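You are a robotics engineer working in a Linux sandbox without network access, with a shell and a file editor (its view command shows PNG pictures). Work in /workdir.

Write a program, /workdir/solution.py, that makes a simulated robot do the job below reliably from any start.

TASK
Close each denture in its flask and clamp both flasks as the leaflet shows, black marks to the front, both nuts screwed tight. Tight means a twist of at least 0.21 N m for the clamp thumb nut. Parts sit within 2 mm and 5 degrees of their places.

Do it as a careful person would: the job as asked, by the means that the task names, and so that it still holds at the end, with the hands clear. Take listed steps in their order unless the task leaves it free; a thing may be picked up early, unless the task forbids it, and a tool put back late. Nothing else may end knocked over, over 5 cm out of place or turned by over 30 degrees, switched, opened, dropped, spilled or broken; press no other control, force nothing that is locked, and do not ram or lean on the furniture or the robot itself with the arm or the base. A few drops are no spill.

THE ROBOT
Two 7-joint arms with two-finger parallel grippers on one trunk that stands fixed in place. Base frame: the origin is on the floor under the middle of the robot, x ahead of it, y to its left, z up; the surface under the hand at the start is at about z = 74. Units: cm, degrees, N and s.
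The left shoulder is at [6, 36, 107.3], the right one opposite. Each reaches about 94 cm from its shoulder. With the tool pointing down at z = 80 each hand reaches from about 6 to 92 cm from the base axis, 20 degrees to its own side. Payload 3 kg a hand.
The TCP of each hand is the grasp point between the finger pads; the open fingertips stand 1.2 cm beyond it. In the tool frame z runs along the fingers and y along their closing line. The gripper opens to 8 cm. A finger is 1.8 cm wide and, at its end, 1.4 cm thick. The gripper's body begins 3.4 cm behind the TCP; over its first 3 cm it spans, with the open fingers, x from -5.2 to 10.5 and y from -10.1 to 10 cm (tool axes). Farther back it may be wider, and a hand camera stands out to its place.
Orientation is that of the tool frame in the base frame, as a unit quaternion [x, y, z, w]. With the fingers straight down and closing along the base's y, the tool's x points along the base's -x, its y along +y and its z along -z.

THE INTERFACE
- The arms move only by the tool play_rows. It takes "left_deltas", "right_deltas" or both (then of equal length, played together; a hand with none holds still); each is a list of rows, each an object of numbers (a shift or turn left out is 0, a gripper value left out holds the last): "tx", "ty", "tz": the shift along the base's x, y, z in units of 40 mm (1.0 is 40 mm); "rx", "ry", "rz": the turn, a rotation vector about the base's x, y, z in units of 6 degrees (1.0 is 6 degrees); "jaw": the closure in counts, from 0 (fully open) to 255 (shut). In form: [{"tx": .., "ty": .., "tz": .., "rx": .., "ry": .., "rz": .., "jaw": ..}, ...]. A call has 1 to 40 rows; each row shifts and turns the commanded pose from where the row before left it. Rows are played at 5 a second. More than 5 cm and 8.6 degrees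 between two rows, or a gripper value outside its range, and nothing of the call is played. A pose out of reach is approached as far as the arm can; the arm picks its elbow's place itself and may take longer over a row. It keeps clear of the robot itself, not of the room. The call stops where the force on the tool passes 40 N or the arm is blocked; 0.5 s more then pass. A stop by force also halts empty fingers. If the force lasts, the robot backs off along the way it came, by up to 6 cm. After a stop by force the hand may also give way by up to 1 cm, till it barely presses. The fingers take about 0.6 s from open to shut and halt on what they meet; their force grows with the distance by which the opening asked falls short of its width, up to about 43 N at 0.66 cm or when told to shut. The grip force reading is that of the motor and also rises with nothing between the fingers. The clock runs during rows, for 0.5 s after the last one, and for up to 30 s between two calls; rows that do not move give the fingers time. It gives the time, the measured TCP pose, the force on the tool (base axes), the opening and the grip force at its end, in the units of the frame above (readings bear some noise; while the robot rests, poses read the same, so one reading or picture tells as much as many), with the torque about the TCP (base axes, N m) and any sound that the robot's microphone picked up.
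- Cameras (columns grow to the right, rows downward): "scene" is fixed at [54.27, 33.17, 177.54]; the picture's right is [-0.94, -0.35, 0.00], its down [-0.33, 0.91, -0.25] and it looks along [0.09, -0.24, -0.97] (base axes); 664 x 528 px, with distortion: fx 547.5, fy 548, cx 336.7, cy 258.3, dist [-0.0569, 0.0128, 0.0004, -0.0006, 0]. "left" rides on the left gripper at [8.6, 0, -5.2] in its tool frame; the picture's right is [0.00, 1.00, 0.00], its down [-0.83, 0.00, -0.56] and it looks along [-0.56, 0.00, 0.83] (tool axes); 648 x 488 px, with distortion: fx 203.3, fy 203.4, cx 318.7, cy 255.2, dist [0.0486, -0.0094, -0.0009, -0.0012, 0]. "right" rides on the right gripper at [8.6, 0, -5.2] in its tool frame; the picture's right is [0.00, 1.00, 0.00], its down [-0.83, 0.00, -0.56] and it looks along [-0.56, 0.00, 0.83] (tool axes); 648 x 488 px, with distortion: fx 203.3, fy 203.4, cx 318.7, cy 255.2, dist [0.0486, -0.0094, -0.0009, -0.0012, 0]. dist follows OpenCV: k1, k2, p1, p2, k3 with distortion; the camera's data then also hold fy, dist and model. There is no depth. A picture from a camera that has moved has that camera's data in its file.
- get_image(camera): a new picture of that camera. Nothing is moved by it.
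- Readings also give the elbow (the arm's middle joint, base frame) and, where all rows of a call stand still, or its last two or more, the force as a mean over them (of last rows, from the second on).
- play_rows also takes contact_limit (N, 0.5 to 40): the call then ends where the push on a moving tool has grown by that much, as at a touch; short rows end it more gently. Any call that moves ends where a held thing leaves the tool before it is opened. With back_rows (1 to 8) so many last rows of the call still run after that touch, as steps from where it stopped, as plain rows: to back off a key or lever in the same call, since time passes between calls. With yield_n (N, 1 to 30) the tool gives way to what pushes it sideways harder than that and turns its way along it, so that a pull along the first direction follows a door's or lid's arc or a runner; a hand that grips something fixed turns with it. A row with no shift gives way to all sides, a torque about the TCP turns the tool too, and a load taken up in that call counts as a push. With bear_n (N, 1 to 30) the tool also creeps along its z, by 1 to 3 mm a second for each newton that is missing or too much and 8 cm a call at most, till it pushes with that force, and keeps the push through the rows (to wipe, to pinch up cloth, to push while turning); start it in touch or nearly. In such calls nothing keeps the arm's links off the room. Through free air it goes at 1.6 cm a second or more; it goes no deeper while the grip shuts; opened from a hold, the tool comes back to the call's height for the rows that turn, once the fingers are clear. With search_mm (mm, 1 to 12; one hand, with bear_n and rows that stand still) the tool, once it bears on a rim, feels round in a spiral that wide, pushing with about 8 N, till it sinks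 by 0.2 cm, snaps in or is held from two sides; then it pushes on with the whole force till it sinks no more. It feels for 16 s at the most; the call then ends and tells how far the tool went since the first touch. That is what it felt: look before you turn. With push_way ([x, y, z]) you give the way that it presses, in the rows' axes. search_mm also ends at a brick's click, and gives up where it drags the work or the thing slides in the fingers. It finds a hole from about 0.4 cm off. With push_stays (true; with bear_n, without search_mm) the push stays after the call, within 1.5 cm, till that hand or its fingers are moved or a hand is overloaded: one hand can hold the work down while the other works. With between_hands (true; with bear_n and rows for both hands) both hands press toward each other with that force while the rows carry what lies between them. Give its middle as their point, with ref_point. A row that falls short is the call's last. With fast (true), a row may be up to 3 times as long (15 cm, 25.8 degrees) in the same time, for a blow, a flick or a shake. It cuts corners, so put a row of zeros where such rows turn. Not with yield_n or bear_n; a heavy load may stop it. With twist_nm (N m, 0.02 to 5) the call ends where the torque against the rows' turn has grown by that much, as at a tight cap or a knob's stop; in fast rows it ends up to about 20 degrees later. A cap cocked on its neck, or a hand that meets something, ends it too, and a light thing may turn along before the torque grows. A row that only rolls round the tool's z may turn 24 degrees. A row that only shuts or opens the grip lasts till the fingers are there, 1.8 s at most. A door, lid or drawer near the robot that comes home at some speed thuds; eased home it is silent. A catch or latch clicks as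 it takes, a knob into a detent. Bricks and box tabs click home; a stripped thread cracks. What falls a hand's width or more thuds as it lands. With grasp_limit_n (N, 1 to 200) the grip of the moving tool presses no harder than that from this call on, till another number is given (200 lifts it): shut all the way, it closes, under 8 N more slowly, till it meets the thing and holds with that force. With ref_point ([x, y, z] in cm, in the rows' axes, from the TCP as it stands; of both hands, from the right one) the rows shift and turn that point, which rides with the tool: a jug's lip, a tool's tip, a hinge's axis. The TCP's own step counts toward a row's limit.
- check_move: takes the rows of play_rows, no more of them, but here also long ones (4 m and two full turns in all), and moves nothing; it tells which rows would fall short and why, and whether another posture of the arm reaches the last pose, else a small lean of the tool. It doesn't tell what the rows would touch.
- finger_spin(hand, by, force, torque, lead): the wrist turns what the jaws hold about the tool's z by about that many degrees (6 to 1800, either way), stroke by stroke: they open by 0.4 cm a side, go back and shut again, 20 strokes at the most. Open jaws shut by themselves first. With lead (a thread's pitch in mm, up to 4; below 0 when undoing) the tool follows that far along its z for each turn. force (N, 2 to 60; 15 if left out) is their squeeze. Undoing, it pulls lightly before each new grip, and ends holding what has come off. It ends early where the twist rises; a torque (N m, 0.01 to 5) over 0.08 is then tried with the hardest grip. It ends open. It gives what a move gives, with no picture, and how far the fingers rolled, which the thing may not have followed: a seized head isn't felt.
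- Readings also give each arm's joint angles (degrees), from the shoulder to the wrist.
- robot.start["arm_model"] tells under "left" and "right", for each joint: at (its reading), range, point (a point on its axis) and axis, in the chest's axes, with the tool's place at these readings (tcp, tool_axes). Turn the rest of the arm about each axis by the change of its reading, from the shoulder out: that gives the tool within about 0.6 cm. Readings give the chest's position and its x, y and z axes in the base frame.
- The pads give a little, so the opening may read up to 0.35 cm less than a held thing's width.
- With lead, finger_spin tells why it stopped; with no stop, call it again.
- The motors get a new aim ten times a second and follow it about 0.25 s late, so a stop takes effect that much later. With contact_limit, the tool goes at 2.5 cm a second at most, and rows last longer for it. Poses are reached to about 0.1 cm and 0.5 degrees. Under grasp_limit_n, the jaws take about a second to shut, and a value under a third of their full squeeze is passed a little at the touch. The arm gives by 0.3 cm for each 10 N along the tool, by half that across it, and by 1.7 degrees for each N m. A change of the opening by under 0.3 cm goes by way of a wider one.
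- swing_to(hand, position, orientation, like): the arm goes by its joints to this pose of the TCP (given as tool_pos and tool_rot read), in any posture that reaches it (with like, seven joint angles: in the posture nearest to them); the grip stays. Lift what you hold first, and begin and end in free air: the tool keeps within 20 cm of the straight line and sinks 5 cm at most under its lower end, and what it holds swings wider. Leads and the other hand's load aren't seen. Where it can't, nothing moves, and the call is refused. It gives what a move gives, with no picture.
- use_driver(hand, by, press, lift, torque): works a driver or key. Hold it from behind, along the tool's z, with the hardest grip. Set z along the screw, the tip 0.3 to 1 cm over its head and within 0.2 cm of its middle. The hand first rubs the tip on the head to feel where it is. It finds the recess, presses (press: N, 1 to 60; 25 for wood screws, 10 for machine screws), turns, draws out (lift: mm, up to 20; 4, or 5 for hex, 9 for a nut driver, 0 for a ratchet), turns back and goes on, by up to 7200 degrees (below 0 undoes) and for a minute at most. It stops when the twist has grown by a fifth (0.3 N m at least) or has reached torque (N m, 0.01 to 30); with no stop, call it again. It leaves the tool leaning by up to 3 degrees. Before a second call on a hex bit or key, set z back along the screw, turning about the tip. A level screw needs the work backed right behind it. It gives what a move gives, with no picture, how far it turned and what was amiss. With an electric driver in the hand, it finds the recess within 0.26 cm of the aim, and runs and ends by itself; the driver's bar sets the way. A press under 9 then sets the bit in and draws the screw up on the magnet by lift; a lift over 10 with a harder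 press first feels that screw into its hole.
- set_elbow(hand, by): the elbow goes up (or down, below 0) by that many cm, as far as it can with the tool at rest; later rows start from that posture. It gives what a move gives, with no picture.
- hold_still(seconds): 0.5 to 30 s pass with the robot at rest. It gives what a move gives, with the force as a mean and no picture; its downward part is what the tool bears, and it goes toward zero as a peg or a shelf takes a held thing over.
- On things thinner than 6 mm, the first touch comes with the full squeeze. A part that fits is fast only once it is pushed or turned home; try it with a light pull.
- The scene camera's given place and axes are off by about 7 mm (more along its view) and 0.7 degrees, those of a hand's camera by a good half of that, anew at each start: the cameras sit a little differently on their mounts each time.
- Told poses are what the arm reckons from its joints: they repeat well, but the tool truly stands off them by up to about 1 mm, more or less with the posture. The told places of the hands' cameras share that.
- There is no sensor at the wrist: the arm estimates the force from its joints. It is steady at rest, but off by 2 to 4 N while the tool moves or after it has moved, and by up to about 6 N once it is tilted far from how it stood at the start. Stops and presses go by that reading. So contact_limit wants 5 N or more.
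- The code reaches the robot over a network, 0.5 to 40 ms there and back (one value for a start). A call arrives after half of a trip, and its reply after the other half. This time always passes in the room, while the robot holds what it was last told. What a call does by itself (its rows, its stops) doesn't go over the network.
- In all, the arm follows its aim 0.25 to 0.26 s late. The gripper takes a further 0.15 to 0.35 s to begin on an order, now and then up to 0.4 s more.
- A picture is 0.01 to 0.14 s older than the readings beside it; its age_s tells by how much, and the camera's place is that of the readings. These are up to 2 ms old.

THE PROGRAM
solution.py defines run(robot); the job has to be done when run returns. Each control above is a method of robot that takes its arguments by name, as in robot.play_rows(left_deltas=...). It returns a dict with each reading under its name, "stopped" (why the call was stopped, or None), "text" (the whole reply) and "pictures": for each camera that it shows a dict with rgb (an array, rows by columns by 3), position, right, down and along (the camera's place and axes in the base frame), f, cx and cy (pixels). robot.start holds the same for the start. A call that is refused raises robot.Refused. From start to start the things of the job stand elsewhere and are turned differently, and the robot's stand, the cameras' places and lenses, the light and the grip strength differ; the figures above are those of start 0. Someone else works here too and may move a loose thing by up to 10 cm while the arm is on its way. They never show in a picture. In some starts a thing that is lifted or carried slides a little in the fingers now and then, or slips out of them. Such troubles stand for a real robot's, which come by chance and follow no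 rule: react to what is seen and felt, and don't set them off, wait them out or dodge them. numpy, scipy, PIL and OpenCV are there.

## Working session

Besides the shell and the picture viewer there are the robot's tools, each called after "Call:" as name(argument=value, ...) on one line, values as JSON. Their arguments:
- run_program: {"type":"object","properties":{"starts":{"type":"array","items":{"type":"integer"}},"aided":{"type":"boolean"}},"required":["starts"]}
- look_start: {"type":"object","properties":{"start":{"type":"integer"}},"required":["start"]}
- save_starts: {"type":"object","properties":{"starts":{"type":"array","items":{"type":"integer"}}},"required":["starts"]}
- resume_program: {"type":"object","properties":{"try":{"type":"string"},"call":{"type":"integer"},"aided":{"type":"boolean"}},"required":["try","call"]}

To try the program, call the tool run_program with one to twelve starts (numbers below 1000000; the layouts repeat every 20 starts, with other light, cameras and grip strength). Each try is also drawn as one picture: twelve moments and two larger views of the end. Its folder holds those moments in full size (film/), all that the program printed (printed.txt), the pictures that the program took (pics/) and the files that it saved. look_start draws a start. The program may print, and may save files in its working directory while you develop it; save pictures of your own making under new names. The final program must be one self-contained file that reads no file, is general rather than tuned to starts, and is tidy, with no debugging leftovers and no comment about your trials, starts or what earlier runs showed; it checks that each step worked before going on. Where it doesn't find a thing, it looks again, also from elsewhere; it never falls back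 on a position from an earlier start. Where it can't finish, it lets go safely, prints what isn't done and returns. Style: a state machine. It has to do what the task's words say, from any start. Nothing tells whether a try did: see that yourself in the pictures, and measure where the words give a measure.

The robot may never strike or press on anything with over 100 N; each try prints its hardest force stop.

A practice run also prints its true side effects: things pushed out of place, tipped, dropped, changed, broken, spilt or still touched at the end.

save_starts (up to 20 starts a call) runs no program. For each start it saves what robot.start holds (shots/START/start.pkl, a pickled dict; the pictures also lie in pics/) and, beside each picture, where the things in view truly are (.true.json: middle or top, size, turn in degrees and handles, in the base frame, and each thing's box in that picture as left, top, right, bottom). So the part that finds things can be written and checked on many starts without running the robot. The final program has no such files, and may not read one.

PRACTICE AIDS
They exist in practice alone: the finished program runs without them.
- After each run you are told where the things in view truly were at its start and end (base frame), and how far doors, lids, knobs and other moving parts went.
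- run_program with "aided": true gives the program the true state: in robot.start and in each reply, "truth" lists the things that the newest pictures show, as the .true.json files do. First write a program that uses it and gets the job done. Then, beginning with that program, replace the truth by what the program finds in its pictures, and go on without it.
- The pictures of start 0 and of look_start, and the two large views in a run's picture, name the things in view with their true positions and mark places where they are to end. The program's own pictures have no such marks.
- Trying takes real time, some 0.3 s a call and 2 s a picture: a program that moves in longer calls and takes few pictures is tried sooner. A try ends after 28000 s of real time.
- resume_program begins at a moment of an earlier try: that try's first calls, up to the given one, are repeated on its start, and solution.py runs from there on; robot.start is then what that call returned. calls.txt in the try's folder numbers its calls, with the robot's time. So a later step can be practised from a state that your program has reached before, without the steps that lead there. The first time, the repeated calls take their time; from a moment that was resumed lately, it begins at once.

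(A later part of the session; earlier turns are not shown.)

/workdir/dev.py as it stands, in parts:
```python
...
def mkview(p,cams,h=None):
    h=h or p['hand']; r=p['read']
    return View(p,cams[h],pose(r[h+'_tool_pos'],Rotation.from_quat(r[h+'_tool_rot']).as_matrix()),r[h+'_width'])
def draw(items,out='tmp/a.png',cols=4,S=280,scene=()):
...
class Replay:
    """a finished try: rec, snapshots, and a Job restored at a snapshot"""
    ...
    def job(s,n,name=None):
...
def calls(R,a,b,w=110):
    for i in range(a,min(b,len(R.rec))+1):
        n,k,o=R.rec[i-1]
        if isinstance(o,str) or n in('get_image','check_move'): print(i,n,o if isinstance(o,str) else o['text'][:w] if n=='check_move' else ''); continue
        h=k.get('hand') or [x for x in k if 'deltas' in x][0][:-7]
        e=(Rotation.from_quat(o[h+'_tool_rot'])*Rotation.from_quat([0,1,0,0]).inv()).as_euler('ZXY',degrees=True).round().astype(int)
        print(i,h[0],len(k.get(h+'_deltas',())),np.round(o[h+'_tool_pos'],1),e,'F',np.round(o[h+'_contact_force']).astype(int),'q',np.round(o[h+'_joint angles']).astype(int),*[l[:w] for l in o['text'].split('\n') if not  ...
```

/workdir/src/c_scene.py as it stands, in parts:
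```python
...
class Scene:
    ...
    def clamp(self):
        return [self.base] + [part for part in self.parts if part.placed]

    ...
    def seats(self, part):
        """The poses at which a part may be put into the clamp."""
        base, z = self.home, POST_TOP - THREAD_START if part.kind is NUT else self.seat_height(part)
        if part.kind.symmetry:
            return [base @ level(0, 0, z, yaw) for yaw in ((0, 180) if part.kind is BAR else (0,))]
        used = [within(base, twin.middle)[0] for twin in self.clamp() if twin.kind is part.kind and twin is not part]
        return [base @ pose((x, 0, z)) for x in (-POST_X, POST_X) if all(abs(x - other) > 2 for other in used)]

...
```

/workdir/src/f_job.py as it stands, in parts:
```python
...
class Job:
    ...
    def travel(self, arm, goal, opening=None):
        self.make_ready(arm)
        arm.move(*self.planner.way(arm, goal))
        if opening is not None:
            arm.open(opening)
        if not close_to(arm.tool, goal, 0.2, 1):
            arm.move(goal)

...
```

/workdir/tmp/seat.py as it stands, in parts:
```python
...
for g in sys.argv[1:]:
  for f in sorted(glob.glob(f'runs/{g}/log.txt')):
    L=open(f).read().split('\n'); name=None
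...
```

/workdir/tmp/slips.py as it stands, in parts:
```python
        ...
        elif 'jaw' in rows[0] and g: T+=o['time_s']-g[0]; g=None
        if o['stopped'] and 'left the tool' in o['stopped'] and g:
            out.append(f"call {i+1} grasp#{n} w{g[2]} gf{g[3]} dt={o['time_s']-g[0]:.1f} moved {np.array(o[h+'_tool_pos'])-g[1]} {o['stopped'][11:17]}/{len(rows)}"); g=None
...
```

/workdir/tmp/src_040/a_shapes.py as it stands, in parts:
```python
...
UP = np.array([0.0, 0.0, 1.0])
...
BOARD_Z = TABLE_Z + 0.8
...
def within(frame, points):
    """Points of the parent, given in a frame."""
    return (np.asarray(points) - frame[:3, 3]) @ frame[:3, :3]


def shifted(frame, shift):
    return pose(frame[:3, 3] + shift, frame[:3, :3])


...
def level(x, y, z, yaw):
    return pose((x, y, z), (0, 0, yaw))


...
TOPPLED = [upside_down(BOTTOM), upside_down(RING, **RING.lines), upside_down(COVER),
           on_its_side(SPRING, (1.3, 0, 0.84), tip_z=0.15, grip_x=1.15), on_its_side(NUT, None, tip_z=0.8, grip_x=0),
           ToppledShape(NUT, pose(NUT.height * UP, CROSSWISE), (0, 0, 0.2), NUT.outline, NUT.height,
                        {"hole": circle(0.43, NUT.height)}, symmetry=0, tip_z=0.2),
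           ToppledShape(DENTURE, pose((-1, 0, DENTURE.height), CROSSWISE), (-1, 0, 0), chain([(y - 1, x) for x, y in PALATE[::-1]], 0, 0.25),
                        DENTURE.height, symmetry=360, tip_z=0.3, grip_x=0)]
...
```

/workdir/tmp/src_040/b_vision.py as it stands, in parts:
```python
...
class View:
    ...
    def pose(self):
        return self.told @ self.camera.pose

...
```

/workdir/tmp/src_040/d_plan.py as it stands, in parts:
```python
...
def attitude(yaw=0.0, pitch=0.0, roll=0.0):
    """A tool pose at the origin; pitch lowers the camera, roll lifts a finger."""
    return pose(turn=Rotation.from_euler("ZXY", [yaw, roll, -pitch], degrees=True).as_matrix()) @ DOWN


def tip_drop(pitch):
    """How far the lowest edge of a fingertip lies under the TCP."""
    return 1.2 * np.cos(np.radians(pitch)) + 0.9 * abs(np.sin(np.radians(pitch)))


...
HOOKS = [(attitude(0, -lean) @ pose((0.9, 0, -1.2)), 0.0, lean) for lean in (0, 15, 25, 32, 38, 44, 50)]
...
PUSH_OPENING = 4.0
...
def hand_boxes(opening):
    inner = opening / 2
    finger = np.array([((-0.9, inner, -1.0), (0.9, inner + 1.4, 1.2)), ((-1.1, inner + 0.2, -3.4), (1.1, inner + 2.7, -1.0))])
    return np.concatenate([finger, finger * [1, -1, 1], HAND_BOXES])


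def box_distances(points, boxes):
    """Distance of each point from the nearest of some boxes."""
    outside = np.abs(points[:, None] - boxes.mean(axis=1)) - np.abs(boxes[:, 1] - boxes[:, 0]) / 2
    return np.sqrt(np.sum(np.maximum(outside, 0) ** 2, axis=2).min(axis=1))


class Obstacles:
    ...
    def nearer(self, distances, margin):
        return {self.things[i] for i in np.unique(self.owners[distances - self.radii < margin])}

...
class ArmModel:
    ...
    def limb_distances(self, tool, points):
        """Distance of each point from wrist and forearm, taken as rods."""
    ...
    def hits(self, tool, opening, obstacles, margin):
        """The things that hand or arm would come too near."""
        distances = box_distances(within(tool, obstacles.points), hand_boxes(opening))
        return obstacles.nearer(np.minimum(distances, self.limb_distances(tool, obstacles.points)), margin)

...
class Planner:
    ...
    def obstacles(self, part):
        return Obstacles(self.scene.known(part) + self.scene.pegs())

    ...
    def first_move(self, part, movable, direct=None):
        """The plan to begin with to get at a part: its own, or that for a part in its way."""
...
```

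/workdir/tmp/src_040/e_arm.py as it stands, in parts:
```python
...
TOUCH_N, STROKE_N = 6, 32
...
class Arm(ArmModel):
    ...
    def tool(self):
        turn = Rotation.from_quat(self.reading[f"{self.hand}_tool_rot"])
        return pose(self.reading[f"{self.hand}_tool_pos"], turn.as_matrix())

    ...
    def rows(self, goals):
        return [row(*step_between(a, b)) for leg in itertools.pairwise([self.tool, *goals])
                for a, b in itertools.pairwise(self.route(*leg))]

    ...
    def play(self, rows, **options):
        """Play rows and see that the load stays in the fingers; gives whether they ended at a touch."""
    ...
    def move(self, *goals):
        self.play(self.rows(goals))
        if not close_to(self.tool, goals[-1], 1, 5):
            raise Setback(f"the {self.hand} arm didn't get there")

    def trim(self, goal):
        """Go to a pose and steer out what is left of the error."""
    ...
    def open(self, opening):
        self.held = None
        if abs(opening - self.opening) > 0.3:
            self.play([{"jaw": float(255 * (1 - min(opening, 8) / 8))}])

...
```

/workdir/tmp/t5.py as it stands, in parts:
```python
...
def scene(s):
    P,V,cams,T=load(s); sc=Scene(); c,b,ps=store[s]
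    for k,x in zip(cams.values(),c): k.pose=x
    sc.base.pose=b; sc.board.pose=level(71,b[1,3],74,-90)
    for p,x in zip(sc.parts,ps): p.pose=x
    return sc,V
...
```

Call:
run_program(starts=[46,49,50,51,52,55], aided=true)

```text
start 46: the program ran to its end; ended at 1998 s after 1064 calls; force stops 0; side effects: none; picture: runs/042_start46/film.png
truly, at the start (base frame, cm): brass flask bottom middle [57.0, 18.7, 76.1], turned -45.0 degrees; pink denture middle [73.5, 31.0, 75.6], turned -90.0 degrees; brass flask ring middle [63.5, 32.0, 76.2], turned -90.0 degrees; brass flask cover middle [68.9, 18.2, 75.6], turned 0.0 degrees; silver flask bottom middle [54.7, -25.5, 75.9], turned 81.0 degrees; red denture middle [73.5, -24.0, 75.6], turned -90.0 degrees; silver flask ring middle [64.6, 2.1, 76.2], turned -89.0 degrees; silver flask cover middle [61.6, -12.0, 75.6], turned 55.0 degrees; blue press bar middle [57.3, 3.7, 75.3], turned -95.0 degrees; yellow clamp spring middle [53.0, 28.2, 75.1], turned 105.0 degrees; yellow clamp spring middle [79.6, 31.3, 75.9], turned 96.0 degrees; clamp thumb nut middle [83.8, -4.8, 75.6], turned 20.0 degrees; clamp thumb nut middle [82.0, -18.5, 75.6], turned -90.0 degrees; flask clamp base middle [74.0, 3.5, 83.0], turned -90.0 degrees; grey parts board middle [71.0, 3.5, 75.0], turned -90.0 degrees; folded teal t-shirt middle [75.2, 55.2, 76.9], turned -89.0 degrees
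truly, at the end (base frame, cm): brass flask bottom middle [74.0, 3.5, 77.8], turned -90.0 degrees; brass flask ring middle [74.0, 3.5, 79.9], turned -90.0 degrees; brass flask cover middle [73.9, 3.4, 81.5], turned -90.0 degrees; silver flask bottom middle [73.9, 3.5, 83.0], turned -91.0 degrees; silver flask ring middle [73.9, 3.5, 85.1], turned -91.0 degrees; silver flask cover middle [74.0, 3.6, 86.7], turned -91.0 degrees; blue press bar middle [74.0, 3.6, 87.4], turned -91.0 degrees; yellow clamp spring middle [74.1, -2.6, 89.0], turned 36.0 degrees; yellow clamp spring middle [74.1, 9.8, 89.0], turned 96.0 degrees; clamp thumb nut middle [74.1, 9.7, 90.9], turned -10.0 degrees; clamp thumb nut middle [74.0, -2.7, 90.9], turned -106.0 degrees; teal t-shirt middle [68.6, -50.0, 78.5], its own corners (two of the hem, then the upper outer ends) [[73.0, -36.4, 74.6], [70.4, -50.0, 74.5], [60.9, -41.4, 74.7], [76.5, -43.0, 74.5]], the middle of its top edge [67.7, -64.0, 75.3], 13% lying open; folded teal t-shirt middle [75.2, 55.2, 76.9], turned -89.0 degrees; folded teal t-shirt middle [75.7, 55.7, 74.9], turned -91.0 degrees; grey laundry basket middle [81.5, -50.0, 76.5], turned -90.0 degrees; teal t-shirt middle [93.6, -50.1, 78.5], its own corners (two of the hem, then the upper outer ends) [[96.0, -36.0, 74.6], [95.4, -49.8, 74.5], [84.8, -42.6, 74.7], [100.4, -42.1, 74.5]], the middle of its top edge [94.6, -64.0, 75.3], 13% lying open
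Setback: dropped on purpose
Setback: the brass flask bottom isn't in the fingers as it should be
Setback: dropped on purpose
Setback: dropped on purpose
Setback: dropped on purpose
Setback: dropped on purpose
No way to get at the black nut
No way to get at the black nut
Both flasks are closed and clamped.

start 49: the program ran to its end; ended at 2061 s after 1095 calls; force stops 0; side effects: none; picture: runs/042_start49/film.png
truly, at the start (base frame, cm): brass flask bottom middle [75.2, 20.1, 76.1], turned -80.0 degrees; pink denture middle [73.5, 31.0, 75.6], turned -90.0 degrees; brass flask ring middle [89.5, 31.1, 75.9], turned -8.0 degrees; brass flask cover middle [57.3, 31.8, 75.6], turned -91.0 degrees; silver flask bottom middle [64.8, -13.1, 76.1], turned 72.0 degrees; red denture middle [73.5, -24.0, 75.6], turned -90.0 degrees; silver flask ring middle [55.2, -19.6, 76.1], turned 103.0 degrees; silver flask cover middle [73.5, -13.0, 75.6], turned -90.0 degrees; blue press bar middle [59.0, 11.4, 75.3], turned 14.0 degrees; yellow clamp spring middle [81.4, -2.2, 75.9], turned -65.0 degrees; yellow clamp spring middle [82.8, 5.7, 75.9], turned -8.0 degrees; clamp thumb nut middle [82.0, -11.5, 75.6], turned -90.0 degrees; clamp thumb nut middle [82.0, -18.5, 75.6], turned -90.0 degrees; flask clamp base middle [74.0, 3.5, 83.0], turned -90.0 degrees; grey parts board middle [71.0, 3.5, 75.0], turned -90.0 degrees; folded teal t-shirt middle [75.2, 55.2, 76.9], turned -89.0 degrees
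truly, at the end (base frame, cm): brass flask bottom middle [73.7, 3.5, 77.8], turned -89.0 degrees; brass flask ring middle [73.7, 3.5, 79.9], turned -89.0 degrees; brass flask cover middle [73.7, 3.5, 81.5], turned -89.0 degrees; silver flask bottom middle [73.7, 3.6, 83.0], turned -89.0 degrees; silver flask ring middle [73.7, 3.6, 85.1], turned -89.0 degrees; silver flask cover middle [73.7, 3.7, 86.7], turned -89.0 degrees; blue press bar middle [73.6, 3.6, 87.4], turned -89.0 degrees; yellow clamp spring middle [73.9, -2.6, 89.0], turned -73.0 degrees; yellow clamp spring middle [73.6, 9.7, 89.0], turned -12.0 degrees; clamp thumb nut middle [73.6, 9.8, 90.9], turned -121.0 degrees; clamp thumb nut middle [73.8, -2.6, 90.9], turned -122.0 degrees; teal t-shirt middle [68.6, -50.0, 78.5], its own corners (two of the hem, then the upper outer ends) [[73.0, -36.4, 74.6], [70.4, -50.0, 74.5], [60.9, -41.4, 74.7], [76.5, -43.0, 74.5]], the middle of its top edge [67.7, -64.0, 75.3], 13% lying open; folded teal t-shirt middle [75.2, 55.2, 76.9], turned -89.0 degrees; folded teal t-shirt middle [75.7, 55.7, 74.9], turned -91.0 degrees; grey laundry basket middle [81.5, -50.0, 76.5], turned -90.0 degrees; teal t-shirt middle [93.6, -50.1, 78.5], its own corners (two of the hem, then the upper outer ends) [[96.0, -36.0, 74.6], [95.4, -49.8, 74.5], [84.8, -42.6, 74.7], [100.4, -42.1, 74.5]], the middle of its top edge [94.6, -64.0, 75.3], 13% lying open
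Setback: dropped on purpose
Setback: dropped on purpose
Setback: the hand met something on its way into the clamp
Setback: dropped on purpose
Setback: dropped on purpose
Both flasks are closed and clamped.

start 50: the program ran to its end; ended at 1969 s after 1109 calls; force stops 0; side effects: none; picture: runs/042_start50/film.png
truly, at the start (base frame, cm): brass flask bottom middle [64.9, 15.8, 76.1], turned 179.0 degrees; pink denture middle [73.5, 26.0, 75.6], turned -90.0 degrees; brass flask ring middle [56.9, 26.6, 76.2], turned 70.0 degrees; brass flask cover middle [75.5, 15.8, 75.6], turned 70.0 degrees; silver flask bottom middle [60.5, -18.6, 76.1], turned 109.0 degrees; red denture middle [73.7, -30.8, 75.6], turned 9.0 degrees; silver flask ring middle [63.5, -30.0, 76.2], turned -90.0 degrees; silver flask cover middle [73.1, -20.5, 75.6], turned -93.0 degrees; blue press bar middle [59.6, -2.4, 75.3], turned 171.0 degrees; yellow clamp spring middle [83.6, -10.9, 75.9], turned -179.0 degrees; yellow clamp spring middle [89.7, -8.3, 75.1], turned 84.0 degrees; clamp thumb nut middle [83.5, -20.3, 75.6], turned -15.0 degrees; clamp thumb nut middle [82.5, -25.8, 75.6], turned -135.0 degrees; teal t-shirt middle [68.6, -55.0, 78.5], its own corners (two of the hem, then the upper outer ends) [[73.0, -41.4, 74.6], [70.4, -55.0, 74.5], [60.9, -46.4, 74.7], [76.5, -48.0, 74.5]], the middle of its top edge [67.7, -69.0, 75.3], 13% lying open
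truly, at the end (base frame, cm): brass flask bottom middle [73.8, -1.8, 77.8], turned -90.0 degrees; brass flask ring middle [73.8, -1.8, 79.9], turned -90.0 degrees; brass flask cover middle [73.8, -1.8, 81.5], turned -90.0 degrees; silver flask bottom middle [73.8, -1.9, 83.0], turned -90.0 degrees; silver flask ring middle [73.8, -1.8, 85.1], turned -90.0 degrees; silver flask cover middle [73.8, -1.8, 86.7], turned -90.0 degrees; blue press bar middle [73.9, -1.8, 87.4], turned -90.0 degrees; yellow clamp spring middle [73.8, -7.9, 89.0], turned 151.0 degrees; yellow clamp spring middle [73.8, 4.4, 89.0], turned 48.0 degrees; clamp thumb nut middle [73.8, 4.5, 90.9], turned -83.0 degrees; clamp thumb nut middle [73.8, -7.9, 90.9], turned -171.0 degrees; teal t-shirt middle [68.6, -55.0, 78.5], its own corners (two of the hem, then the upper outer ends) [[73.0, -41.4, 74.6], [70.4, -55.0, 74.5], [60.9, -46.4, 74.7], [76.5, -48.0, 74.5]], the middle of its top edge [67.7, -69.0, 75.3], 13% lying open; folded teal t-shirt middle [75.2, 50.2, 76.9], turned -89.0 degrees; folded teal t-shirt middle [75.7, 50.7, 74.9], turned -91.0 degrees; grey laundry basket middle [81.5, -55.0, 76.5], turned -90.0 degrees; teal t-shirt middle [93.6, -55.1, 78.5], its own corners (two of the hem, then the upper outer ends) [[96.0, -41.0, 74.6], [95.4, -54.8, 74.5], [84.8, -47.6, 74.7], [100.4, -47.1, 74.5]], the middle of its top edge [94.6, -69.0, 75.3], 13% lying open
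Setback: the brass flask ring isn't in the fingers as it should be
Setback: the yellow spring isn't in the fingers as it should be
Setback: dropped on purpose
Setback: dropped on purpose
Setback: dropped on purpose
Setback: dropped on purpose
Both flasks are closed and clamped.

start 51: the program ran to its end; ended at 2054 s after 1280 calls; force stops 0; side effects: none; picture: runs/042_start51/film.png
truly, at the start (base frame, cm): brass flask bottom middle [83.3, -1.2, 76.1], turned 92.0 degrees; pink denture middle [73.5, 31.0, 75.6], turned -90.0 degrees; brass flask ring middle [55.8, 29.0, 76.2], turned 17.0 degrees; brass flask cover middle [62.3, 18.4, 75.6], turned 117.0 degrees; silver flask bottom middle [55.6, -15.9, 76.0], turned 91.0 degrees; red denture middle [73.5, -24.0, 75.6], turned -90.0 degrees; silver flask ring middle [63.5, -25.0, 76.2], turned -90.0 degrees; silver flask cover middle [85.5, 12.7, 75.6], turned 125.0 degrees; blue press bar middle [59.0, -0.7, 75.3], turned 18.0 degrees; yellow clamp spring middle [79.6, 29.0, 75.9], turned -147.0 degrees; yellow clamp spring middle [83.3, 33.2, 75.9], turned -123.0 degrees; clamp thumb nut middle [83.2, -10.8, 75.6], turned 46.0 degrees; clamp thumb nut middle [82.0, -18.5, 75.6], turned -90.0 degrees; grey parts board middle [71.0, 3.5, 75.0], turned -90.0 degrees; flask clamp base middle [74.0, 3.5, 83.0], turned -90.0 degrees; teal t-shirt middle [68.6, -50.0, 78.5], its own corners (two of the hem, then the upper outer ends) [[73.0, -36.4, 74.6], [70.4, -50.0, 74.5], [60.9, -41.4, 74.7], [76.5, -43.0, 74.5]], the middle of its top edge [67.7, -64.0, 75.3], 13% lying open
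truly, at the end (base frame, cm): brass flask bottom middle [74.0, 3.4, 77.8], turned -90.0 degrees; brass flask ring middle [74.0, 3.4, 79.9], turned -90.0 degrees; brass flask cover middle [73.9, 3.3, 81.5], turned -90.0 degrees; silver flask bottom middle [74.0, 3.3, 83.0], turned -90.0 degrees; silver flask ring middle [74.0, 3.3, 85.1], turned -90.0 degrees; silver flask cover middle [74.0, 3.4, 86.7], turned -90.0 degrees; blue press bar middle [74.1, 3.4, 87.4], turned 90.0 degrees; yellow clamp spring middle [74.0, 9.6, 89.0], turned -57.0 degrees; yellow clamp spring middle [74.2, -2.8, 89.0], turned -126.0 degrees; clamp thumb nut middle [83.2, -10.8, 75.6], turned 46.0 degrees; clamp thumb nut middle [72.8, -7.1, 75.6], turned -84.0 degrees; teal t-shirt middle [68.6, -50.0, 78.5], its own corners (two of the hem, then the upper outer ends) [[73.0, -36.4, 74.6], [70.4, -50.0, 74.5], [60.9, -41.4, 74.7], [76.5, -43.0, 74.5]], the middle of its top edge [67.7, -64.0, 75.3], 13% lying open; folded teal t-shirt middle [75.2, 55.2, 76.9], turned -89.0 degrees; folded teal t-shirt middle [75.7, 55.7, 74.9], turned -91.0 degrees; grey laundry basket middle [81.5, -50.0, 76.5], turned -90.0 degrees; teal t-shirt middle [93.6, -50.1, 78.5], its own corners (two of the hem, then the upper outer ends) [[96.0, -36.0, 74.6], [95.4, -49.8, 74.5], [84.8, -42.6, 74.7], [100.4, -42.1, 74.5]], the middle of its top edge [94.6, -64.0, 75.3], 13% lying open
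Setback: dropped on purpose
Setback: the brass flask bottom isn't in the fingers as it should be
Setback: dropped on purpose
Setback: the fingers didn't get down to the silver flask bottom
Setback: dropped on purpose
Setback: dropped on purpose
Setback: dropped on purpose
Setback: the yellow spring isn't where it was
Setback: dropped on purpose
No way to get at the black nut
No way to get at the black nut
No way to get at the black nut
Not done: not in the clamp are black nut, black nut
Not done: the nuts aren't both tight.

start 52: the program ran to its end; ended at 1614 s after 860 calls; force stops 0; side effects: none; picture: runs/042_start52/film.png
truly, at the start (base frame, cm): brass flask bottom middle [85.6, -5.2, 76.1], turned 98.0 degrees; pink denture middle [73.5, 21.0, 75.6], turned -90.0 degrees; brass flask ring middle [57.3, 11.9, 76.2], turned 0.0 degrees; brass flask cover middle [71.2, 9.0, 75.6], turned -60.0 degrees; silver flask bottom middle [57.1, -22.6, 76.1], turned 13.0 degrees; red denture middle [73.4, -35.9, 75.6], turned 95.0 degrees; silver flask ring middle [65.0, -33.0, 76.2], turned -93.0 degrees; silver flask cover middle [73.5, -23.0, 75.6], turned -90.0 degrees; blue press bar middle [62.5, 19.9, 75.3], turned -1.0 degrees; yellow clamp spring middle [78.4, 18.6, 75.9], turned 86.0 degrees; yellow clamp spring middle [82.0, 20.5, 75.9], turned 34.0 degrees; clamp thumb nut middle [82.4, -18.9, 75.6], turned 25.0 degrees; clamp thumb nut middle [82.0, -28.5, 75.6], turned -90.0 degrees; flask clamp base middle [74.0, -6.5, 83.0], turned -90.0 degrees; grey parts board middle [71.0, -6.5, 75.0], turned -90.0 degrees; teal t-shirt middle [68.6, -60.0, 78.5], its own corners (two of the hem, then the upper outer ends) [[73.0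, -46.4, 74.6], [70.4, -60.0, 74.5], [60.9, -51.4, 74.7], [76.4, -53.0, 74.5]], the middle of its top edge [67.7, -74.0, 75.3], 13% lying open
truly, at the end (base frame, cm): brass flask bottom middle [73.6, -6.5, 77.8], turned -89.0 degrees; brass flask ring middle [73.6, -6.5, 79.9], turned -89.0 degrees; brass flask cover middle [73.5, -6.5, 81.5], turned -89.0 degrees; silver flask bottom middle [73.6, -6.5, 83.0], turned -89.0 degrees; silver flask ring middle [73.6, -6.6, 85.1], turned -89.0 degrees; silver flask cover middle [73.6, -6.5, 86.7], turned -89.0 degrees; blue press bar middle [73.6, -6.5, 87.4], turned 91.0 degrees; yellow clamp spring middle [73.4, -0.3, 89.0], turned 53.0 degrees; yellow clamp spring middle [73.7, -12.7, 89.0], turned -6.0 degrees; clamp thumb nut middle [73.5, -0.3, 90.9], turned -166.0 degrees; clamp thumb nut middle [73.7, -12.7, 90.9], turned -112.0 degrees; folded teal t-shirt middle [75.2, 45.2, 76.9], turned -89.0 degrees; teal t-shirt middle [68.6, -60.0, 78.5], its own corners (two of the hem, then the upper outer ends) [[73.0, -46.4, 74.6], [70.4, -60.0, 74.5], [60.9, -51.4, 74.7], [76.4, -53.0, 74.5]], the middle of its top edge [67.7, -74.0, 75.3], 13% lying open; folded teal t-shirt middle [75.7, 45.7, 74.9], turned -91.0 degrees; grey laundry basket middle [81.5, -60.0, 76.5], turned -90.0 degrees; teal t-shirt middle [93.6, -60.1, 78.5], its own corners (two of the hem, then the upper outer ends) [[96.0, -46.0, 74.6], [95.4, -59.8, 74.5], [84.8, -52.6, 74.7], [100.4, -52.1, 74.5]], the middle of its top edge [94.6, -74.0, 75.3], 13% lying open
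Setback: dropped on purpose
Setback: dropped on purpose
Setback: dropped on purpose
Both flasks are closed and clamped.

start 55: the program ran to its end; ended at 1991 s after 1085 calls; force stops 0; side effects: fk silver low was dropped, not set down; fk silver ring was dropped, not set down; fk silver lid was dropped, not set down; picture: runs/042_start55/film.png
truly, at the start (base frame, cm): brass flask bottom middle [63.5, 19.5, 76.1], turned -90.0 degrees; pink denture middle [73.9, 29.5, 75.6], turned 111.0 degrees; brass flask ring middle [60.8, 31.4, 76.2], turned 11.0 degrees; brass flask cover middle [73.5, 20.0, 75.6], turned -90.0 degrees; silver flask bottom middle [57.9, -12.4, 76.1], turned 99.0 degrees; red denture middle [73.5, -24.0, 75.6], turned -90.0 degrees; silver flask ring middle [56.4, -22.6, 76.2], turned 179.0 degrees; silver flask cover middle [73.5, -13.0, 75.6], turned -90.0 degrees; blue press bar middle [62.0, 3.5, 75.3], turned -90.0 degrees; yellow clamp spring middle [58.1, 25.0, 75.9], turned 173.0 degrees; yellow clamp spring middle [87.8, 16.8, 75.1], turned -15.0 degrees; clamp thumb nut middle [80.2, -8.0, 75.6], turned -175.0 degrees; clamp thumb nut middle [80.0, -19.0, 75.6], turned -92.0 degrees; folded teal t-shirt middle [75.2, 55.2, 76.9], turned -89.0 degrees; flask clamp base middle [74.0, 3.5, 83.0], turned -90.0 degrees; folded teal t-shirt middle [75.7, 55.7, 74.9], turned -91.0 degrees
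truly, at the end (base frame, cm): brass flask bottom middle [74.0, 3.5, 77.8], turned -90.0 degrees; brass flask ring middle [73.9, 3.5, 79.9], turned -90.0 degrees; brass flask cover middle [73.9, 3.5, 81.5], turned -90.0 degrees; silver flask bottom middle [74.0, 3.5, 83.0], turned -90.0 degrees; silver flask ring middle [74.0, 3.5, 85.1], turned -90.0 degrees; silver flask cover middle [74.0, 3.5, 86.7], turned -90.0 degrees; blue press bar middle [74.0, 3.5, 87.4], turned -90.0 degrees; yellow clamp spring middle [73.9, 9.8, 89.0], turned 170.0 degrees; yellow clamp spring middle [74.0, -2.7, 89.0], turned -24.0 degrees; clamp thumb nut middle [74.0, 9.7, 90.9], turned 144.0 degrees; clamp thumb nut middle [74.0, -2.7, 90.9], turned -124.0 degrees; teal t-shirt middle [68.6, -50.0, 78.5], its own corners (two of the hem, then the upper outer ends) [[73.0, -36.4, 74.6], [70.4, -50.0, 74.5], [60.9, -41.4, 74.7], [76.5, -43.0, 74.5]], the middle of its top edge [67.7, -64.0, 75.3], 13% lying open; folded teal t-shirt middle [75.2, 55.2, 76.9], turned -89.0 degrees; folded teal t-shirt middle [75.7, 55.7, 74.9], turned -91.0 degrees; grey laundry basket middle [81.5, -50.0, 76.5], turned -90.0 degrees; teal t-shirt middle [93.6, -50.1, 78.5], its own corners (two of the hem, then the upper outer ends) [[96.0, -36.0, 74.6], [95.4, -49.8, 74.5], [84.8, -42.6, 74.7], [100.4, -42.1, 74.5]], the middle of its top edge [94.6, -64.0, 75.3], 13% lying open
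Setback: dropped on purpose
Setback: dropped on purpose
Setback: dropped on purpose
Setback: dropped on purpose
Setback: dropped on purpose
Setback: dropped on purpose
Setback: dropped on purpose
Setback: the black nut isn't where it was
Both flasks are closed and clamped.
```

```bash
cd /workdir; cat > tmp/a.py <<'E'
from dev import *
import re
for d in sorted(glob.glob('runs/03[0236]_*')+glob.glob('runs/04[02]_*')):
    try: R=Replay(d[5:])
    except Exception: continue
    out=[]
    for l in open(d+'/log.txt'):
        m=re.match(r"\s*(\d+) (INJECT (.*?) \d|SETBACK the (.*) isn't in the fingers)",l)
        if m:
            n=int(m[1])+bool(m[3]); k,o=R.rec[n-1][1:]; h=[x for x in k if 'deltas' in x][0][:-7]
            if m[4] and 'left the tool' in o['text'] or d[5:8]=='042' and o[h+'_tool_pos'][2]>84: out.append(f"{'inj ' if m[3] else 'NAT '}{(m[3] or m[4]).replace('flask ','')} {o[h+'_tool_pos'][2]:.0f}")
    if out: print(d[5:],'; '.join(out))
E
./py tmp/a.py; ./lg 042_start51 170 | tail -12; ./lg 042_start46 170 | grep -A14 "INJECT black"
```

```text
1141 MOVED clamp thumb nut [[82.0, -18.5, 75.6], [82.0, -18.5, 77.6]] -> [72.8, -7.1, 75.6]
1184 CHECK True yellow spring [ 0. 0.05 -0.01 -0.01 0.02 -1.46] ERR [-0.06 -0.06 -0.04] yaw 0.0 tilt 0.0/0
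1184 CHOOSE black nut [72.8 -7.2 75.6] c4 right yrp[52. 0. 0.] [ 8.9 -11.6 1.4] o4.7 [] direct f0.0 -> survey
1184 survey cpu248
1203 UNWIND set_elbow [-27.8, 14.6, 19.6, 109.5, -6.0, 56.8, -5.7] []
1231 CHECK True yellow spring [ 0. 0.06 0.01 -0.01 0.02 -0.17] ERR [-0.06 -0.05 -0.02] yaw 0.0 tilt 0.0/0
1231 CHOOSE black nut [72.8 -7.2 75.6] c4 right yrp[52. 0. 0.] [ 8.7 -11.8 1.4] o4.7 [] direct f0.0 -> survey
1231 survey cpu278
1279 CHECK True yellow spring [ 0.01 0.05 -0.03 -0.01 0.04 -2.05] ERR [-0.07 -0.07 -0.06] yaw 0.0 tilt 0.0/0
1279 CHOOSE black nut [72.8 -7.2 75.6] c4 right yrp[52. 0. 0.] [ 8.8 -11.7 1.4] o4.7 [] direct f0.0 -> finish
1279 finish cpu309
1280 end cpu309Traceback (most recent call last):
  File "/workdir/tmp/a.py", line 10, in <module>
    n=int(m[1])+bool(m[3]); k,o=R.rec[n-1][1:]; h=[x for x in k if 'deltas' in x][0][:-7]
                                                  ~~~~~~~~~~~~~~~~~~~~~~~~~~~~~~~^^^
IndexError: list index out of range
```

```bash
cd /workdir && cat > tmp/t9.py <<'E'
# small parts lying close round the filled clamp: ./py tmp/t9.py PART_INDEX [toppled index]
from tmp.t7 import *
k=int(sys.argv[1]); sc,pl=mk(23); p=sc.parts[k]
for q in sc.parts[:k]: q.pose=sc.seats(q)[0]; q.placed=True
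for q in sc.parts[k+1:]: q.pose=None
if len(sys.argv)>2: p.shape=TOPPLED[int(sys.argv[2])]
r=np.hypot(*p.shape.half) if p.shape.symmetry else p.shape.half[0]; rng=np.random.default_rng(0); out=[]; t0=time.time()
spots=[(x,-(7.95+r+g)) for x in (-3.5,-1.2,1.2,3.5) for g in (.2,1.2)]+[(-(4.75+r+g),y) for y in (0,-3.5,-6.2) for g in (.2,1.2)]+[(4.75+r+g,y) for y in (-2,-6.2) for g in (.5,)]
for x,y in spots:
    p.pose=level(74+x,3.5+y,BOARD_Z,rng.uniform(0,360)); g=pl.first_move(p,{p}); out.append(f'({x:.1f},{y:.1f})'+('NONE' if not g else f'{"g" if g.end is None else "P"}{g.cost:.0f}'))
print(p.name,' '.join(out),f't{time.time()-t0:.0f}')
E
./py tmp/t9.py 11 & ./py tmp/t9.py 9 3; wait; ./lg 042_start46 130 | grep -B1 -A8 "black nut.*survey" | tail -9
```

```text
yellow spring (-3.5,-9.5)g8 (-3.5,-10.5)g7 (-1.2,-9.5)NONE (-1.2,-10.5)NONE (1.2,-9.5)NONE (1.2,-10.5)g9 (3.5,-9.5)NONE (3.5,-10.5)g7 (-6.3,0.0)g9 (-7.3,0.0)g3 (-6.3,-3.5)NONE (-7.3,-3.5)g3 (-6.3,-6.2)NONE (-7.3,-6.2)g3 (6.6,-2.0)NONE (6.6,-6.2)NONE t68
black nut (-3.5,-9.7)g8 (-3.5,-10.7)g5 (-1.2,-9.7)NONE (-1.2,-10.7)NONE (1.2,-9.7)NONE (1.2,-10.7)NONE (3.5,-9.7)g12 (3.5,-10.7)g10 (-6.5,0.0)NONE (-7.5,0.0)g13 (-6.5,-3.5)NONE (-7.5,-3.5)g3 (-6.5,-6.2)g13 (-7.5,-6.2)g3 (6.8,-2.0)NONE (6.8,-6.2)NONE t109
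 885 CHOOSE black nut [74. -2.8 91.5] c4 right yrp[54. 0. 0.] [ 15.8 8. -14.5] o4.7 [] direct f0.0 -> survey
 885 survey cpu165
 930 CHECK True black nut [-0.02 -0.09 -0.12 0.04 0.02 4.62] ERR [-0.11 -0.08 0.01] yaw 0.0 tilt 0.0/0
 932 CHOOSE black nut [83.8 -4.9 75.6] c36 right yrp[-101. -0. 45.] [ 0.8 -0.3 1.6] o4.7 [] f0.0 
 943 hold [-1.14 -0.02 2.28] pitch 42.4 w3.01 s0.90 ERR [-0.06 -0.18 -0.75] yaw -0.0 tilt 2.6/0
 943 park cpu170
 946 lower touch=True above=0.29 
 952 CHOOSE black nut [ 69.1 -10.4 75.6] c5 left yrp[-90. -0. -0.] [0. 0. 1.4] o4.7 [] direct f0.0 
 964 hold [-0.02 -0.16 1.4 ] pitch 1.1 w3.14 s0.68 ERR [-0.14 0.04 0.01] yaw -0.0 tilt 1.3/0
```

```bash
cd /workdir && cat > tmp/a.py <<'E'
from tmp.ed import ed
ed('d',"""          for pitch in (0, 17, -30, -45) for side in (1, -1)]
""","""          for pitch in (0, 17, -30, -45) for side in (1, -1)]
HOOKS += [(pose((0, -0.7 * side, tip_drop(23))) @ attitude(90 * side, 23) @ pose((0, 1.4 * side, 0)), 0.0, 0)
          for side in (1, -1)]
""",
"(0, 12, -12, -22, -30, -38, -45), rolls):","(0, 12, 23, -12, -22, -30, -38, -45), rolls):",
"""            if not shape.symmetry and shift < -0.5 and pitch > -35:
                continue
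            sunk = 0 if shape.symmetry else min(-shift / 2, shape.tip_z - 0.15)
""","""            sunk = 0
            if not shape.symmetry:
                if shift < -0.5 and -35 < pitch < 20:
                    continue
                sunk, shift = min(-shift / 2, shape.tip_z - 0.15), -shift if pitch > 20 else shift
""",
"itertools.product(range(0, 360, 30), (0.15,","itertools.product(range(0, 360, 15), (0.15,")
E
./py tmp/a.py; sed -i 's/g=pl.first_move(p,{p}); /g=pl.first_move(p,{p}) or pl.first_fetch(p); /; s/{"g" if g.end is None else "P"}/{"g" if g.end is None else "P" if g.part is p else "S"}/' tmp/t9.py; ./py tmp/t9.py 11 & ./py tmp/t9.py 9 3; wait
```

```text
black nut (-3.5,-9.7)g6 (-3.5,-10.7)g5 (-1.2,-9.7)g8 (-1.2,-10.7)g5 (1.2,-9.7)g8 (1.2,-10.7)g5 (3.5,-9.7)g7 (3.5,-10.7)g5 (-6.5,0.0)g5 (-7.5,0.0)g5 (-6.5,-3.5)g5 (-7.5,-3.5)g3 (-6.5,-6.2)g5 (-7.5,-6.2)g3 (6.8,-2.0)NONE (6.8,-6.2)NONE t54
yellow spring (-3.5,-9.5)g6 (-3.5,-10.5)g5 (-1.2,-9.5)NONE (-1.2,-10.5)P50 (1.2,-9.5)g5 (1.2,-10.5)g9 (3.5,-9.5)NONE (3.5,-10.5)g5 (-6.3,0.0)g5 (-7.3,0.0)g3 (-6.3,-3.5)P58 (-7.3,-3.5)g3 (-6.3,-6.2)P56 (-7.3,-6.2)g3 (6.6,-2.0)NONE (6.6,-6.2)NONE t222
```

```bash
cd /workdir && cat > tmp/a.py <<'E'
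from tmp.ed import ed
ed('d',"""PUSH_OPENING = 4.0
PUSHERS = [attitude(0, 11) @ pose((0.9, side * (PUSH_OPENING / 2 + 0.7), -1.2)) for side in (1, -1)]
""","""PUSHERS = [(attitude(0, lean) @ pose((0.9, side * (opening / 2 + 0.7), -1.2)), opening, lean)
           for opening, lean in ((4.0, 11), (8.0, 23)) for side in (1, -1)]
""",
"for length, arm, pusher in itertools","for length, arm, (pusher, opening, lean) in itertools",
"shifted(touch, UP), PUSH_OPENING,","shifted(touch, UP), opening,",
"arm.hits(tool, PUSH_OPENING,","arm.hits(tool, opening,",
"tool, PUSH_OPENING, end,","tool, opening, end,",
"cost = 15 * len(clamp.things) + abs(length) +","cost = 4 * len(clamp.things) + 30 * bool(self.scene.latest) + lean + abs(length) +")
ed('d',"cost = 4 * len(clamp.things) + 30 * bool(self.scene.latest) + lean + abs(length) +","cost = 15 * len(clamp.things) - 11 + lean + abs(length) +")
E
./py tmp/a.py; ./py tmp/t9.py 11; EXTRA="MOST_SETBACKS=4
def scenario(job):
    job.choose(); job.approach(); s=job.grasp()
    while s!=job.choose: s=s()
    job.plan=job.planner.first_slide(job.planner.slides([-9])); _log('FORCED',_desc(job.plan)); job.slide_base()
    job.survey=lambda:(delattr(job,'survey'),job.choose)[1]
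" ./resume 042_start51 1279 choose
```

```text
black nut (-3.5,-9.7)g6 (-3.5,-10.7)g5 (-1.2,-9.7)g8 (-1.2,-10.7)g5 (1.2,-9.7)g8 (1.2,-10.7)g5 (3.5,-9.7)g7 (3.5,-10.7)g5 (-6.5,0.0)g5 (-7.5,0.0)g5 (-6.5,-3.5)g5 (-7.5,-3.5)g3 (-6.5,-6.2)g5 (-7.5,-6.2)g3 (6.8,-2.0)S204 (6.8,-6.2)S198 t217/workdir/runs/042_start51 1279 choose
```

Call:
resume_program(try="042_start51", call=1279, aided=true)

```text
start 51: the program ran to its end; ended at 2036 s after 8 calls; force stops 1, the hardest at 41 N; side effects: none; picture: runs/043_start51/film.png
truly, at the start (base frame, cm): brass flask bottom middle [83.3, -1.2, 76.1], turned 92.0 degrees; pink denture middle [73.5, 31.0, 75.6], turned -90.0 degrees; brass flask ring middle [55.8, 29.0, 76.2], turned 17.0 degrees; brass flask cover middle [62.3, 18.4, 75.6], turned 117.0 degrees; silver flask bottom middle [55.6, -15.9, 76.0], turned 91.0 degrees; red denture middle [73.5, -24.0, 75.6], turned -90.0 degrees; silver flask ring middle [63.5, -25.0, 76.2], turned -90.0 degrees; silver flask cover middle [85.5, 12.7, 75.6], turned 125.0 degrees; blue press bar middle [59.0, -0.7, 75.3], turned 18.0 degrees; yellow clamp spring middle [79.6, 29.0, 75.9], turned -147.0 degrees; yellow clamp spring middle [83.3, 33.2, 75.9], turned -123.0 degrees; clamp thumb nut middle [83.2, -10.8, 75.6], turned 46.0 degrees; clamp thumb nut middle [82.0, -18.5, 75.6], turned -90.0 degrees; grey parts board middle [71.0, 3.5, 75.0], turned -90.0 degrees; flask clamp base middle [74.0, 3.5, 83.0], turned -90.0 degrees; teal t-shirt middle [68.6, -50.0, 78.5], its own corners (two of the hem, then the upper outer ends) [[73.0, -36.4, 74.6], [70.4, -50.0, 74.5], [60.9, -41.4, 74.7], [76.5, -43.0, 74.5]], the middle of its top edge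 [67.7, -64.0, 75.3], 13% lying open
truly, at the end (base frame, cm): brass flask bottom middle [74.0, 3.4, 77.8], turned -90.0 degrees; pink denture middle [73.9, 3.4, 78.8], turned -90.0 degrees; brass flask ring middle [74.0, 3.4, 79.9], turned -90.0 degrees; brass flask cover middle [73.9, 3.3, 81.5], turned -90.0 degrees; silver flask bottom middle [74.0, 3.3, 83.0], turned -90.0 degrees; red denture middle [74.0, 3.4, 84.0], turned -89.0 degrees; silver flask ring middle [74.0, 3.4, 85.1], turned -90.0 degrees; silver flask cover middle [74.0, 3.4, 86.7], turned -90.0 degrees; blue press bar middle [74.0, 3.4, 87.9], turned 91.0 degrees; yellow clamp spring middle [74.0, 9.6, 90.3], turned -54.0 degrees; yellow clamp spring middle [74.1, -2.8, 88.8], turned -126.0 degrees; clamp thumb nut middle [83.2, -10.8, 75.6], turned 46.0 degrees; clamp thumb nut middle [72.8, -7.1, 75.6], turned -84.0 degrees; flask clamp base middle [74.0, 3.4, 83.0], turned -90.0 degrees; grey parts board middle [71.0, 3.5, 75.0], turned -90.0 degrees; folded teal t-shirt middle [75.2, 55.2, 76.9], turned -89.0 degrees
CRASH the right arm stopped in row 1 (right hand): the force on the tool passed its limit at 41 N (the readings are from after the stop); the commanded pose is now the measured one
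```

```bash
cd /workdir; head -3 runs/043_start51/log.txt | cut -c1-200; cat > tmp/a.py <<'E'
from dev import *
R=Replay('043_start51'); calls(R,1,8,40); j=R.job(*R.snaps[-1][:2]); t=j.plan.tool; ob=j.planner.obstacles(j.plan.part); pts=within(t,ob.points)
print(t[:3,3],np.array([(box_distances(pts,b[None])-ob.radii).min() for b in hand_boxes(4.7)]).round(1))
for dz in (0,1,2,3,4.5,7): print(dz,np.array([(box_distances(within(shifted(t,dz*UP),ob.points),b[None])-ob.radii).min() for b in hand_boxes(4.7)]).round(1)[4:7])
E
./py tmp/a.py
```

```text
   2 CHOOSE black nut [72.8 -7.2 75.6] c25 right  yrp[ 82.   0. -23.] [-0.   0.   1.7] o4.7 []  f0.0 -> approach
   7   seen ERR [-0.07 -0.03  0.  ] yaw 0.0 tilt 0.0/0 true [72.8, -7.1, 75.6]
   8 SETBACK the right arm stopped in row 1 (right hand): the force on the tool passed its limit at 41 N (the readings are from after the stop); the commanded pose is now the measured one
1 r 27 [ 65.9 -46.  101. ] [0 0 0] F [ 1  1 -2] q [-39  16  31 110  -9  57  -3]
2 check_move every row is in reach
3 r 14 [72.9 -7.2 85.5] [ 82   0 -23] F [1 1 1] q [-17  55  46  92 -25  37 -53]
4 r 1 [72.8 -7.2 85.5] [ 82   0 -23] F [-1  0  0] q [-18  55  46  92 -25  37 -53]
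5 r 2 [72.8 -7.2 81.4] [ 82   0 -24] F [ 1  1 10] q [-17  60  45  91 -27  34 -53]
6 r 3 [72.8 -7.2 81.4] [ 82   0 -24] F [1 1 8] q [-17  60  45  91 -27  34 -53]
7 get_image 
8 r 1 [73.1 -7.1 81.3] [ 82  -1 -25] F [ 2  1 -1] q [-17  60  45  91 -27  32 -54] stopped in row 1 (right hand): the force
[72.73 -7.13 76.46] [1.1 2.1 1.7 2.6 2.1 2.6 0.3 9.4 8.6]
0 [2.1 2.6 0.3]
1 [2.  2.5 0. ]
2 [2.1 2.5 0. ]
3 [2.1 2.6 0.3]
4.5 [2.  2.4 0. ]
7 [2.  3.2 0.6]
```

```bash
cd /workdir && cat > tmp/a.py <<'E'
from tmp.ed import ed
ed('d','''        """The things that hand or arm would come too near."""
        distances = box_distances(within(tool, obstacles.points), hand_boxes(opening))
        return obstacles.nearer(np.minimum(distances, self.limb_distances(tool, obstacles.points)), margin)
''','''        """The things that hand or arm would come too near, at a pose or on the last of the way down to it."""
        points, boxes = within(tool, obstacles.points), hand_boxes(opening)
        distances = self.limb_distances(tool, obstacles.points)
        near = np.flatnonzero(np.all(np.abs(points - (2.6, 0, -7.4)) < (11, 13.3, 11.6), axis=1))
        near = near[box_distances(points[near], boxes) < margin + 2]
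        for rise in np.arange(0, 3, 0.5):
            distances[near] = np.minimum(distances[near], box_distances(points[near] - rise * tool[2, :3], boxes))
        return obstacles.nearer(distances, margin)
''')
ed('e',"""    def move(self, *goals):
        self.play(self.rows(goals))
""","""    def move(self, *goals, **options):
        self.play(self.rows(goals), **options)
""")
ed('f',"""            arm.move(goal)

    def look_from""","""            arm.move(goal, contact_limit=3 * TOUCH_N)

    def look_from""",
"""        self.travel(self.plan.arm, shifted(self.plan.tool, 4.5 * UP), self.plan.opening)
""","""        self.travel(self.plan.arm, shifted(self.plan.tool, HOVER), self.plan.opening)
""",
"arm.trim(shifted(plan.tool, 2.4 * UP))","arm.trim(shifted(plan.tool, HOVER))",
"MOST_SETBACKS = 20\n","HOVER = 4.5 * UP\nMOST_SETBACKS = 20\n")
E
./py tmp/a.py; ./py tmp/t9.py 11; (./py tmp/t7.py 'range(20,40)' > tmp/t7b.out 2>&1 &); EXTRA="MOST_SETBACKS=4
def scenario(job):
    s=job.choose()
    while s!=job.choose: s=s()
    job.plan=job.planner.first_slide(job.planner.slides([-9])); _log('FORCED',_desc(job.plan))
    if job.plan.part is not job.scene.base: job.plan=job.planner.first_slide(job.planner.slides([9])); _log('FORCED',_desc(job.plan))
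    if job.plan.part is job.scene.base: job.slide_base()
    job.survey=lambda:(delattr(job,'survey'),job.choose)[1]
" ./resume 042_start51 1279 choose
```

```text
Still running in the background as job /tmp/bash_jobs.1000/62e5c0ef19a7 (pid 10001).
```

Call:
resume_program(try="042_start51", call=1279, aided=true)

```text
start 51: the program ran to its end; ended at 2744 s after 200 calls; force stops 0; side effects: none; picture: runs/044_start51/film.png
truly, at the start (base frame, cm): brass flask bottom middle [83.3, -1.2, 76.1], turned 92.0 degrees; pink denture middle [73.5, 31.0, 75.6], turned -90.0 degrees; brass flask ring middle [55.8, 29.0, 76.2], turned 17.0 degrees; brass flask cover middle [62.3, 18.4, 75.6], turned 117.0 degrees; silver flask bottom middle [55.6, -15.9, 76.0], turned 91.0 degrees; red denture middle [73.5, -24.0, 75.6], turned -90.0 degrees; silver flask ring middle [63.5, -25.0, 76.2], turned -90.0 degrees; silver flask cover middle [85.5, 12.7, 75.6], turned 125.0 degrees; blue press bar middle [59.0, -0.7, 75.3], turned 18.0 degrees; yellow clamp spring middle [79.6, 29.0, 75.9], turned -147.0 degrees; yellow clamp spring middle [83.3, 33.2, 75.9], turned -123.0 degrees; clamp thumb nut middle [83.2, -10.8, 75.6], turned 46.0 degrees; clamp thumb nut middle [82.0, -18.5, 75.6], turned -90.0 degrees; grey parts board middle [71.0, 3.5, 75.0], turned -90.0 degrees; flask clamp base middle [74.0, 3.5, 83.0], turned -90.0 degrees; teal t-shirt middle [68.6, -50.0, 78.5], its own corners (two of the hem, then the upper outer ends) [[73.0, -36.4, 74.6], [70.4, -50.0, 74.5], [60.9, -41.4, 74.7], [76.5, -43.0, 74.5]], the middle of its top edge [67.7, -64.0, 75.3], 13% lying open
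truly, at the end (base frame, cm): brass flask bottom middle [74.0, 3.6, 77.8], turned -90.0 degrees; brass flask ring middle [73.9, 3.5, 79.9], turned -90.0 degrees; brass flask cover middle [73.9, 3.5, 81.5], turned -90.0 degrees; silver flask bottom middle [73.9, 3.5, 83.0], turned -90.0 degrees; silver flask ring middle [74.0, 3.5, 85.1], turned -90.0 degrees; silver flask cover middle [74.0, 3.6, 86.7], turned -90.0 degrees; blue press bar middle [74.1, 3.6, 87.4], turned 90.0 degrees; yellow clamp spring middle [74.0, 9.8, 89.0], turned -58.0 degrees; yellow clamp spring middle [74.0, -2.6, 89.0], turned -126.0 degrees; clamp thumb nut middle [74.0, 9.8, 90.9], turned -10.0 degrees; clamp thumb nut middle [74.0, -2.6, 90.9], turned -126.0 degrees; teal t-shirt middle [68.6, -50.0, 78.5], its own corners (two of the hem, then the upper outer ends) [[73.0, -36.4, 74.6], [70.4, -50.0, 74.5], [60.9, -41.4, 74.7], [76.5, -43.0, 74.5]], the middle of its top edge [67.7, -64.0, 75.3], 13% lying open; folded teal t-shirt middle [75.2, 55.2, 76.9], turned -89.0 degrees; folded teal t-shirt middle [75.7, 55.7, 74.9], turned -91.0 degrees; grey laundry basket middle [81.5, -50.0, 76.5], turned -90.0 degrees; teal t-shirt middle [93.6, -50.1, 78.5], its own corners (two of the hem, then the upper outer ends) [[96.0, -36.0, 74.6], [95.4, -49.8, 74.5], [84.8, -42.6, 74.7], [100.4, -42.1, 74.5]], the middle of its top edge [94.6, -64.0, 75.3], 13% lying open
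Both flasks are closed and clamped.
```

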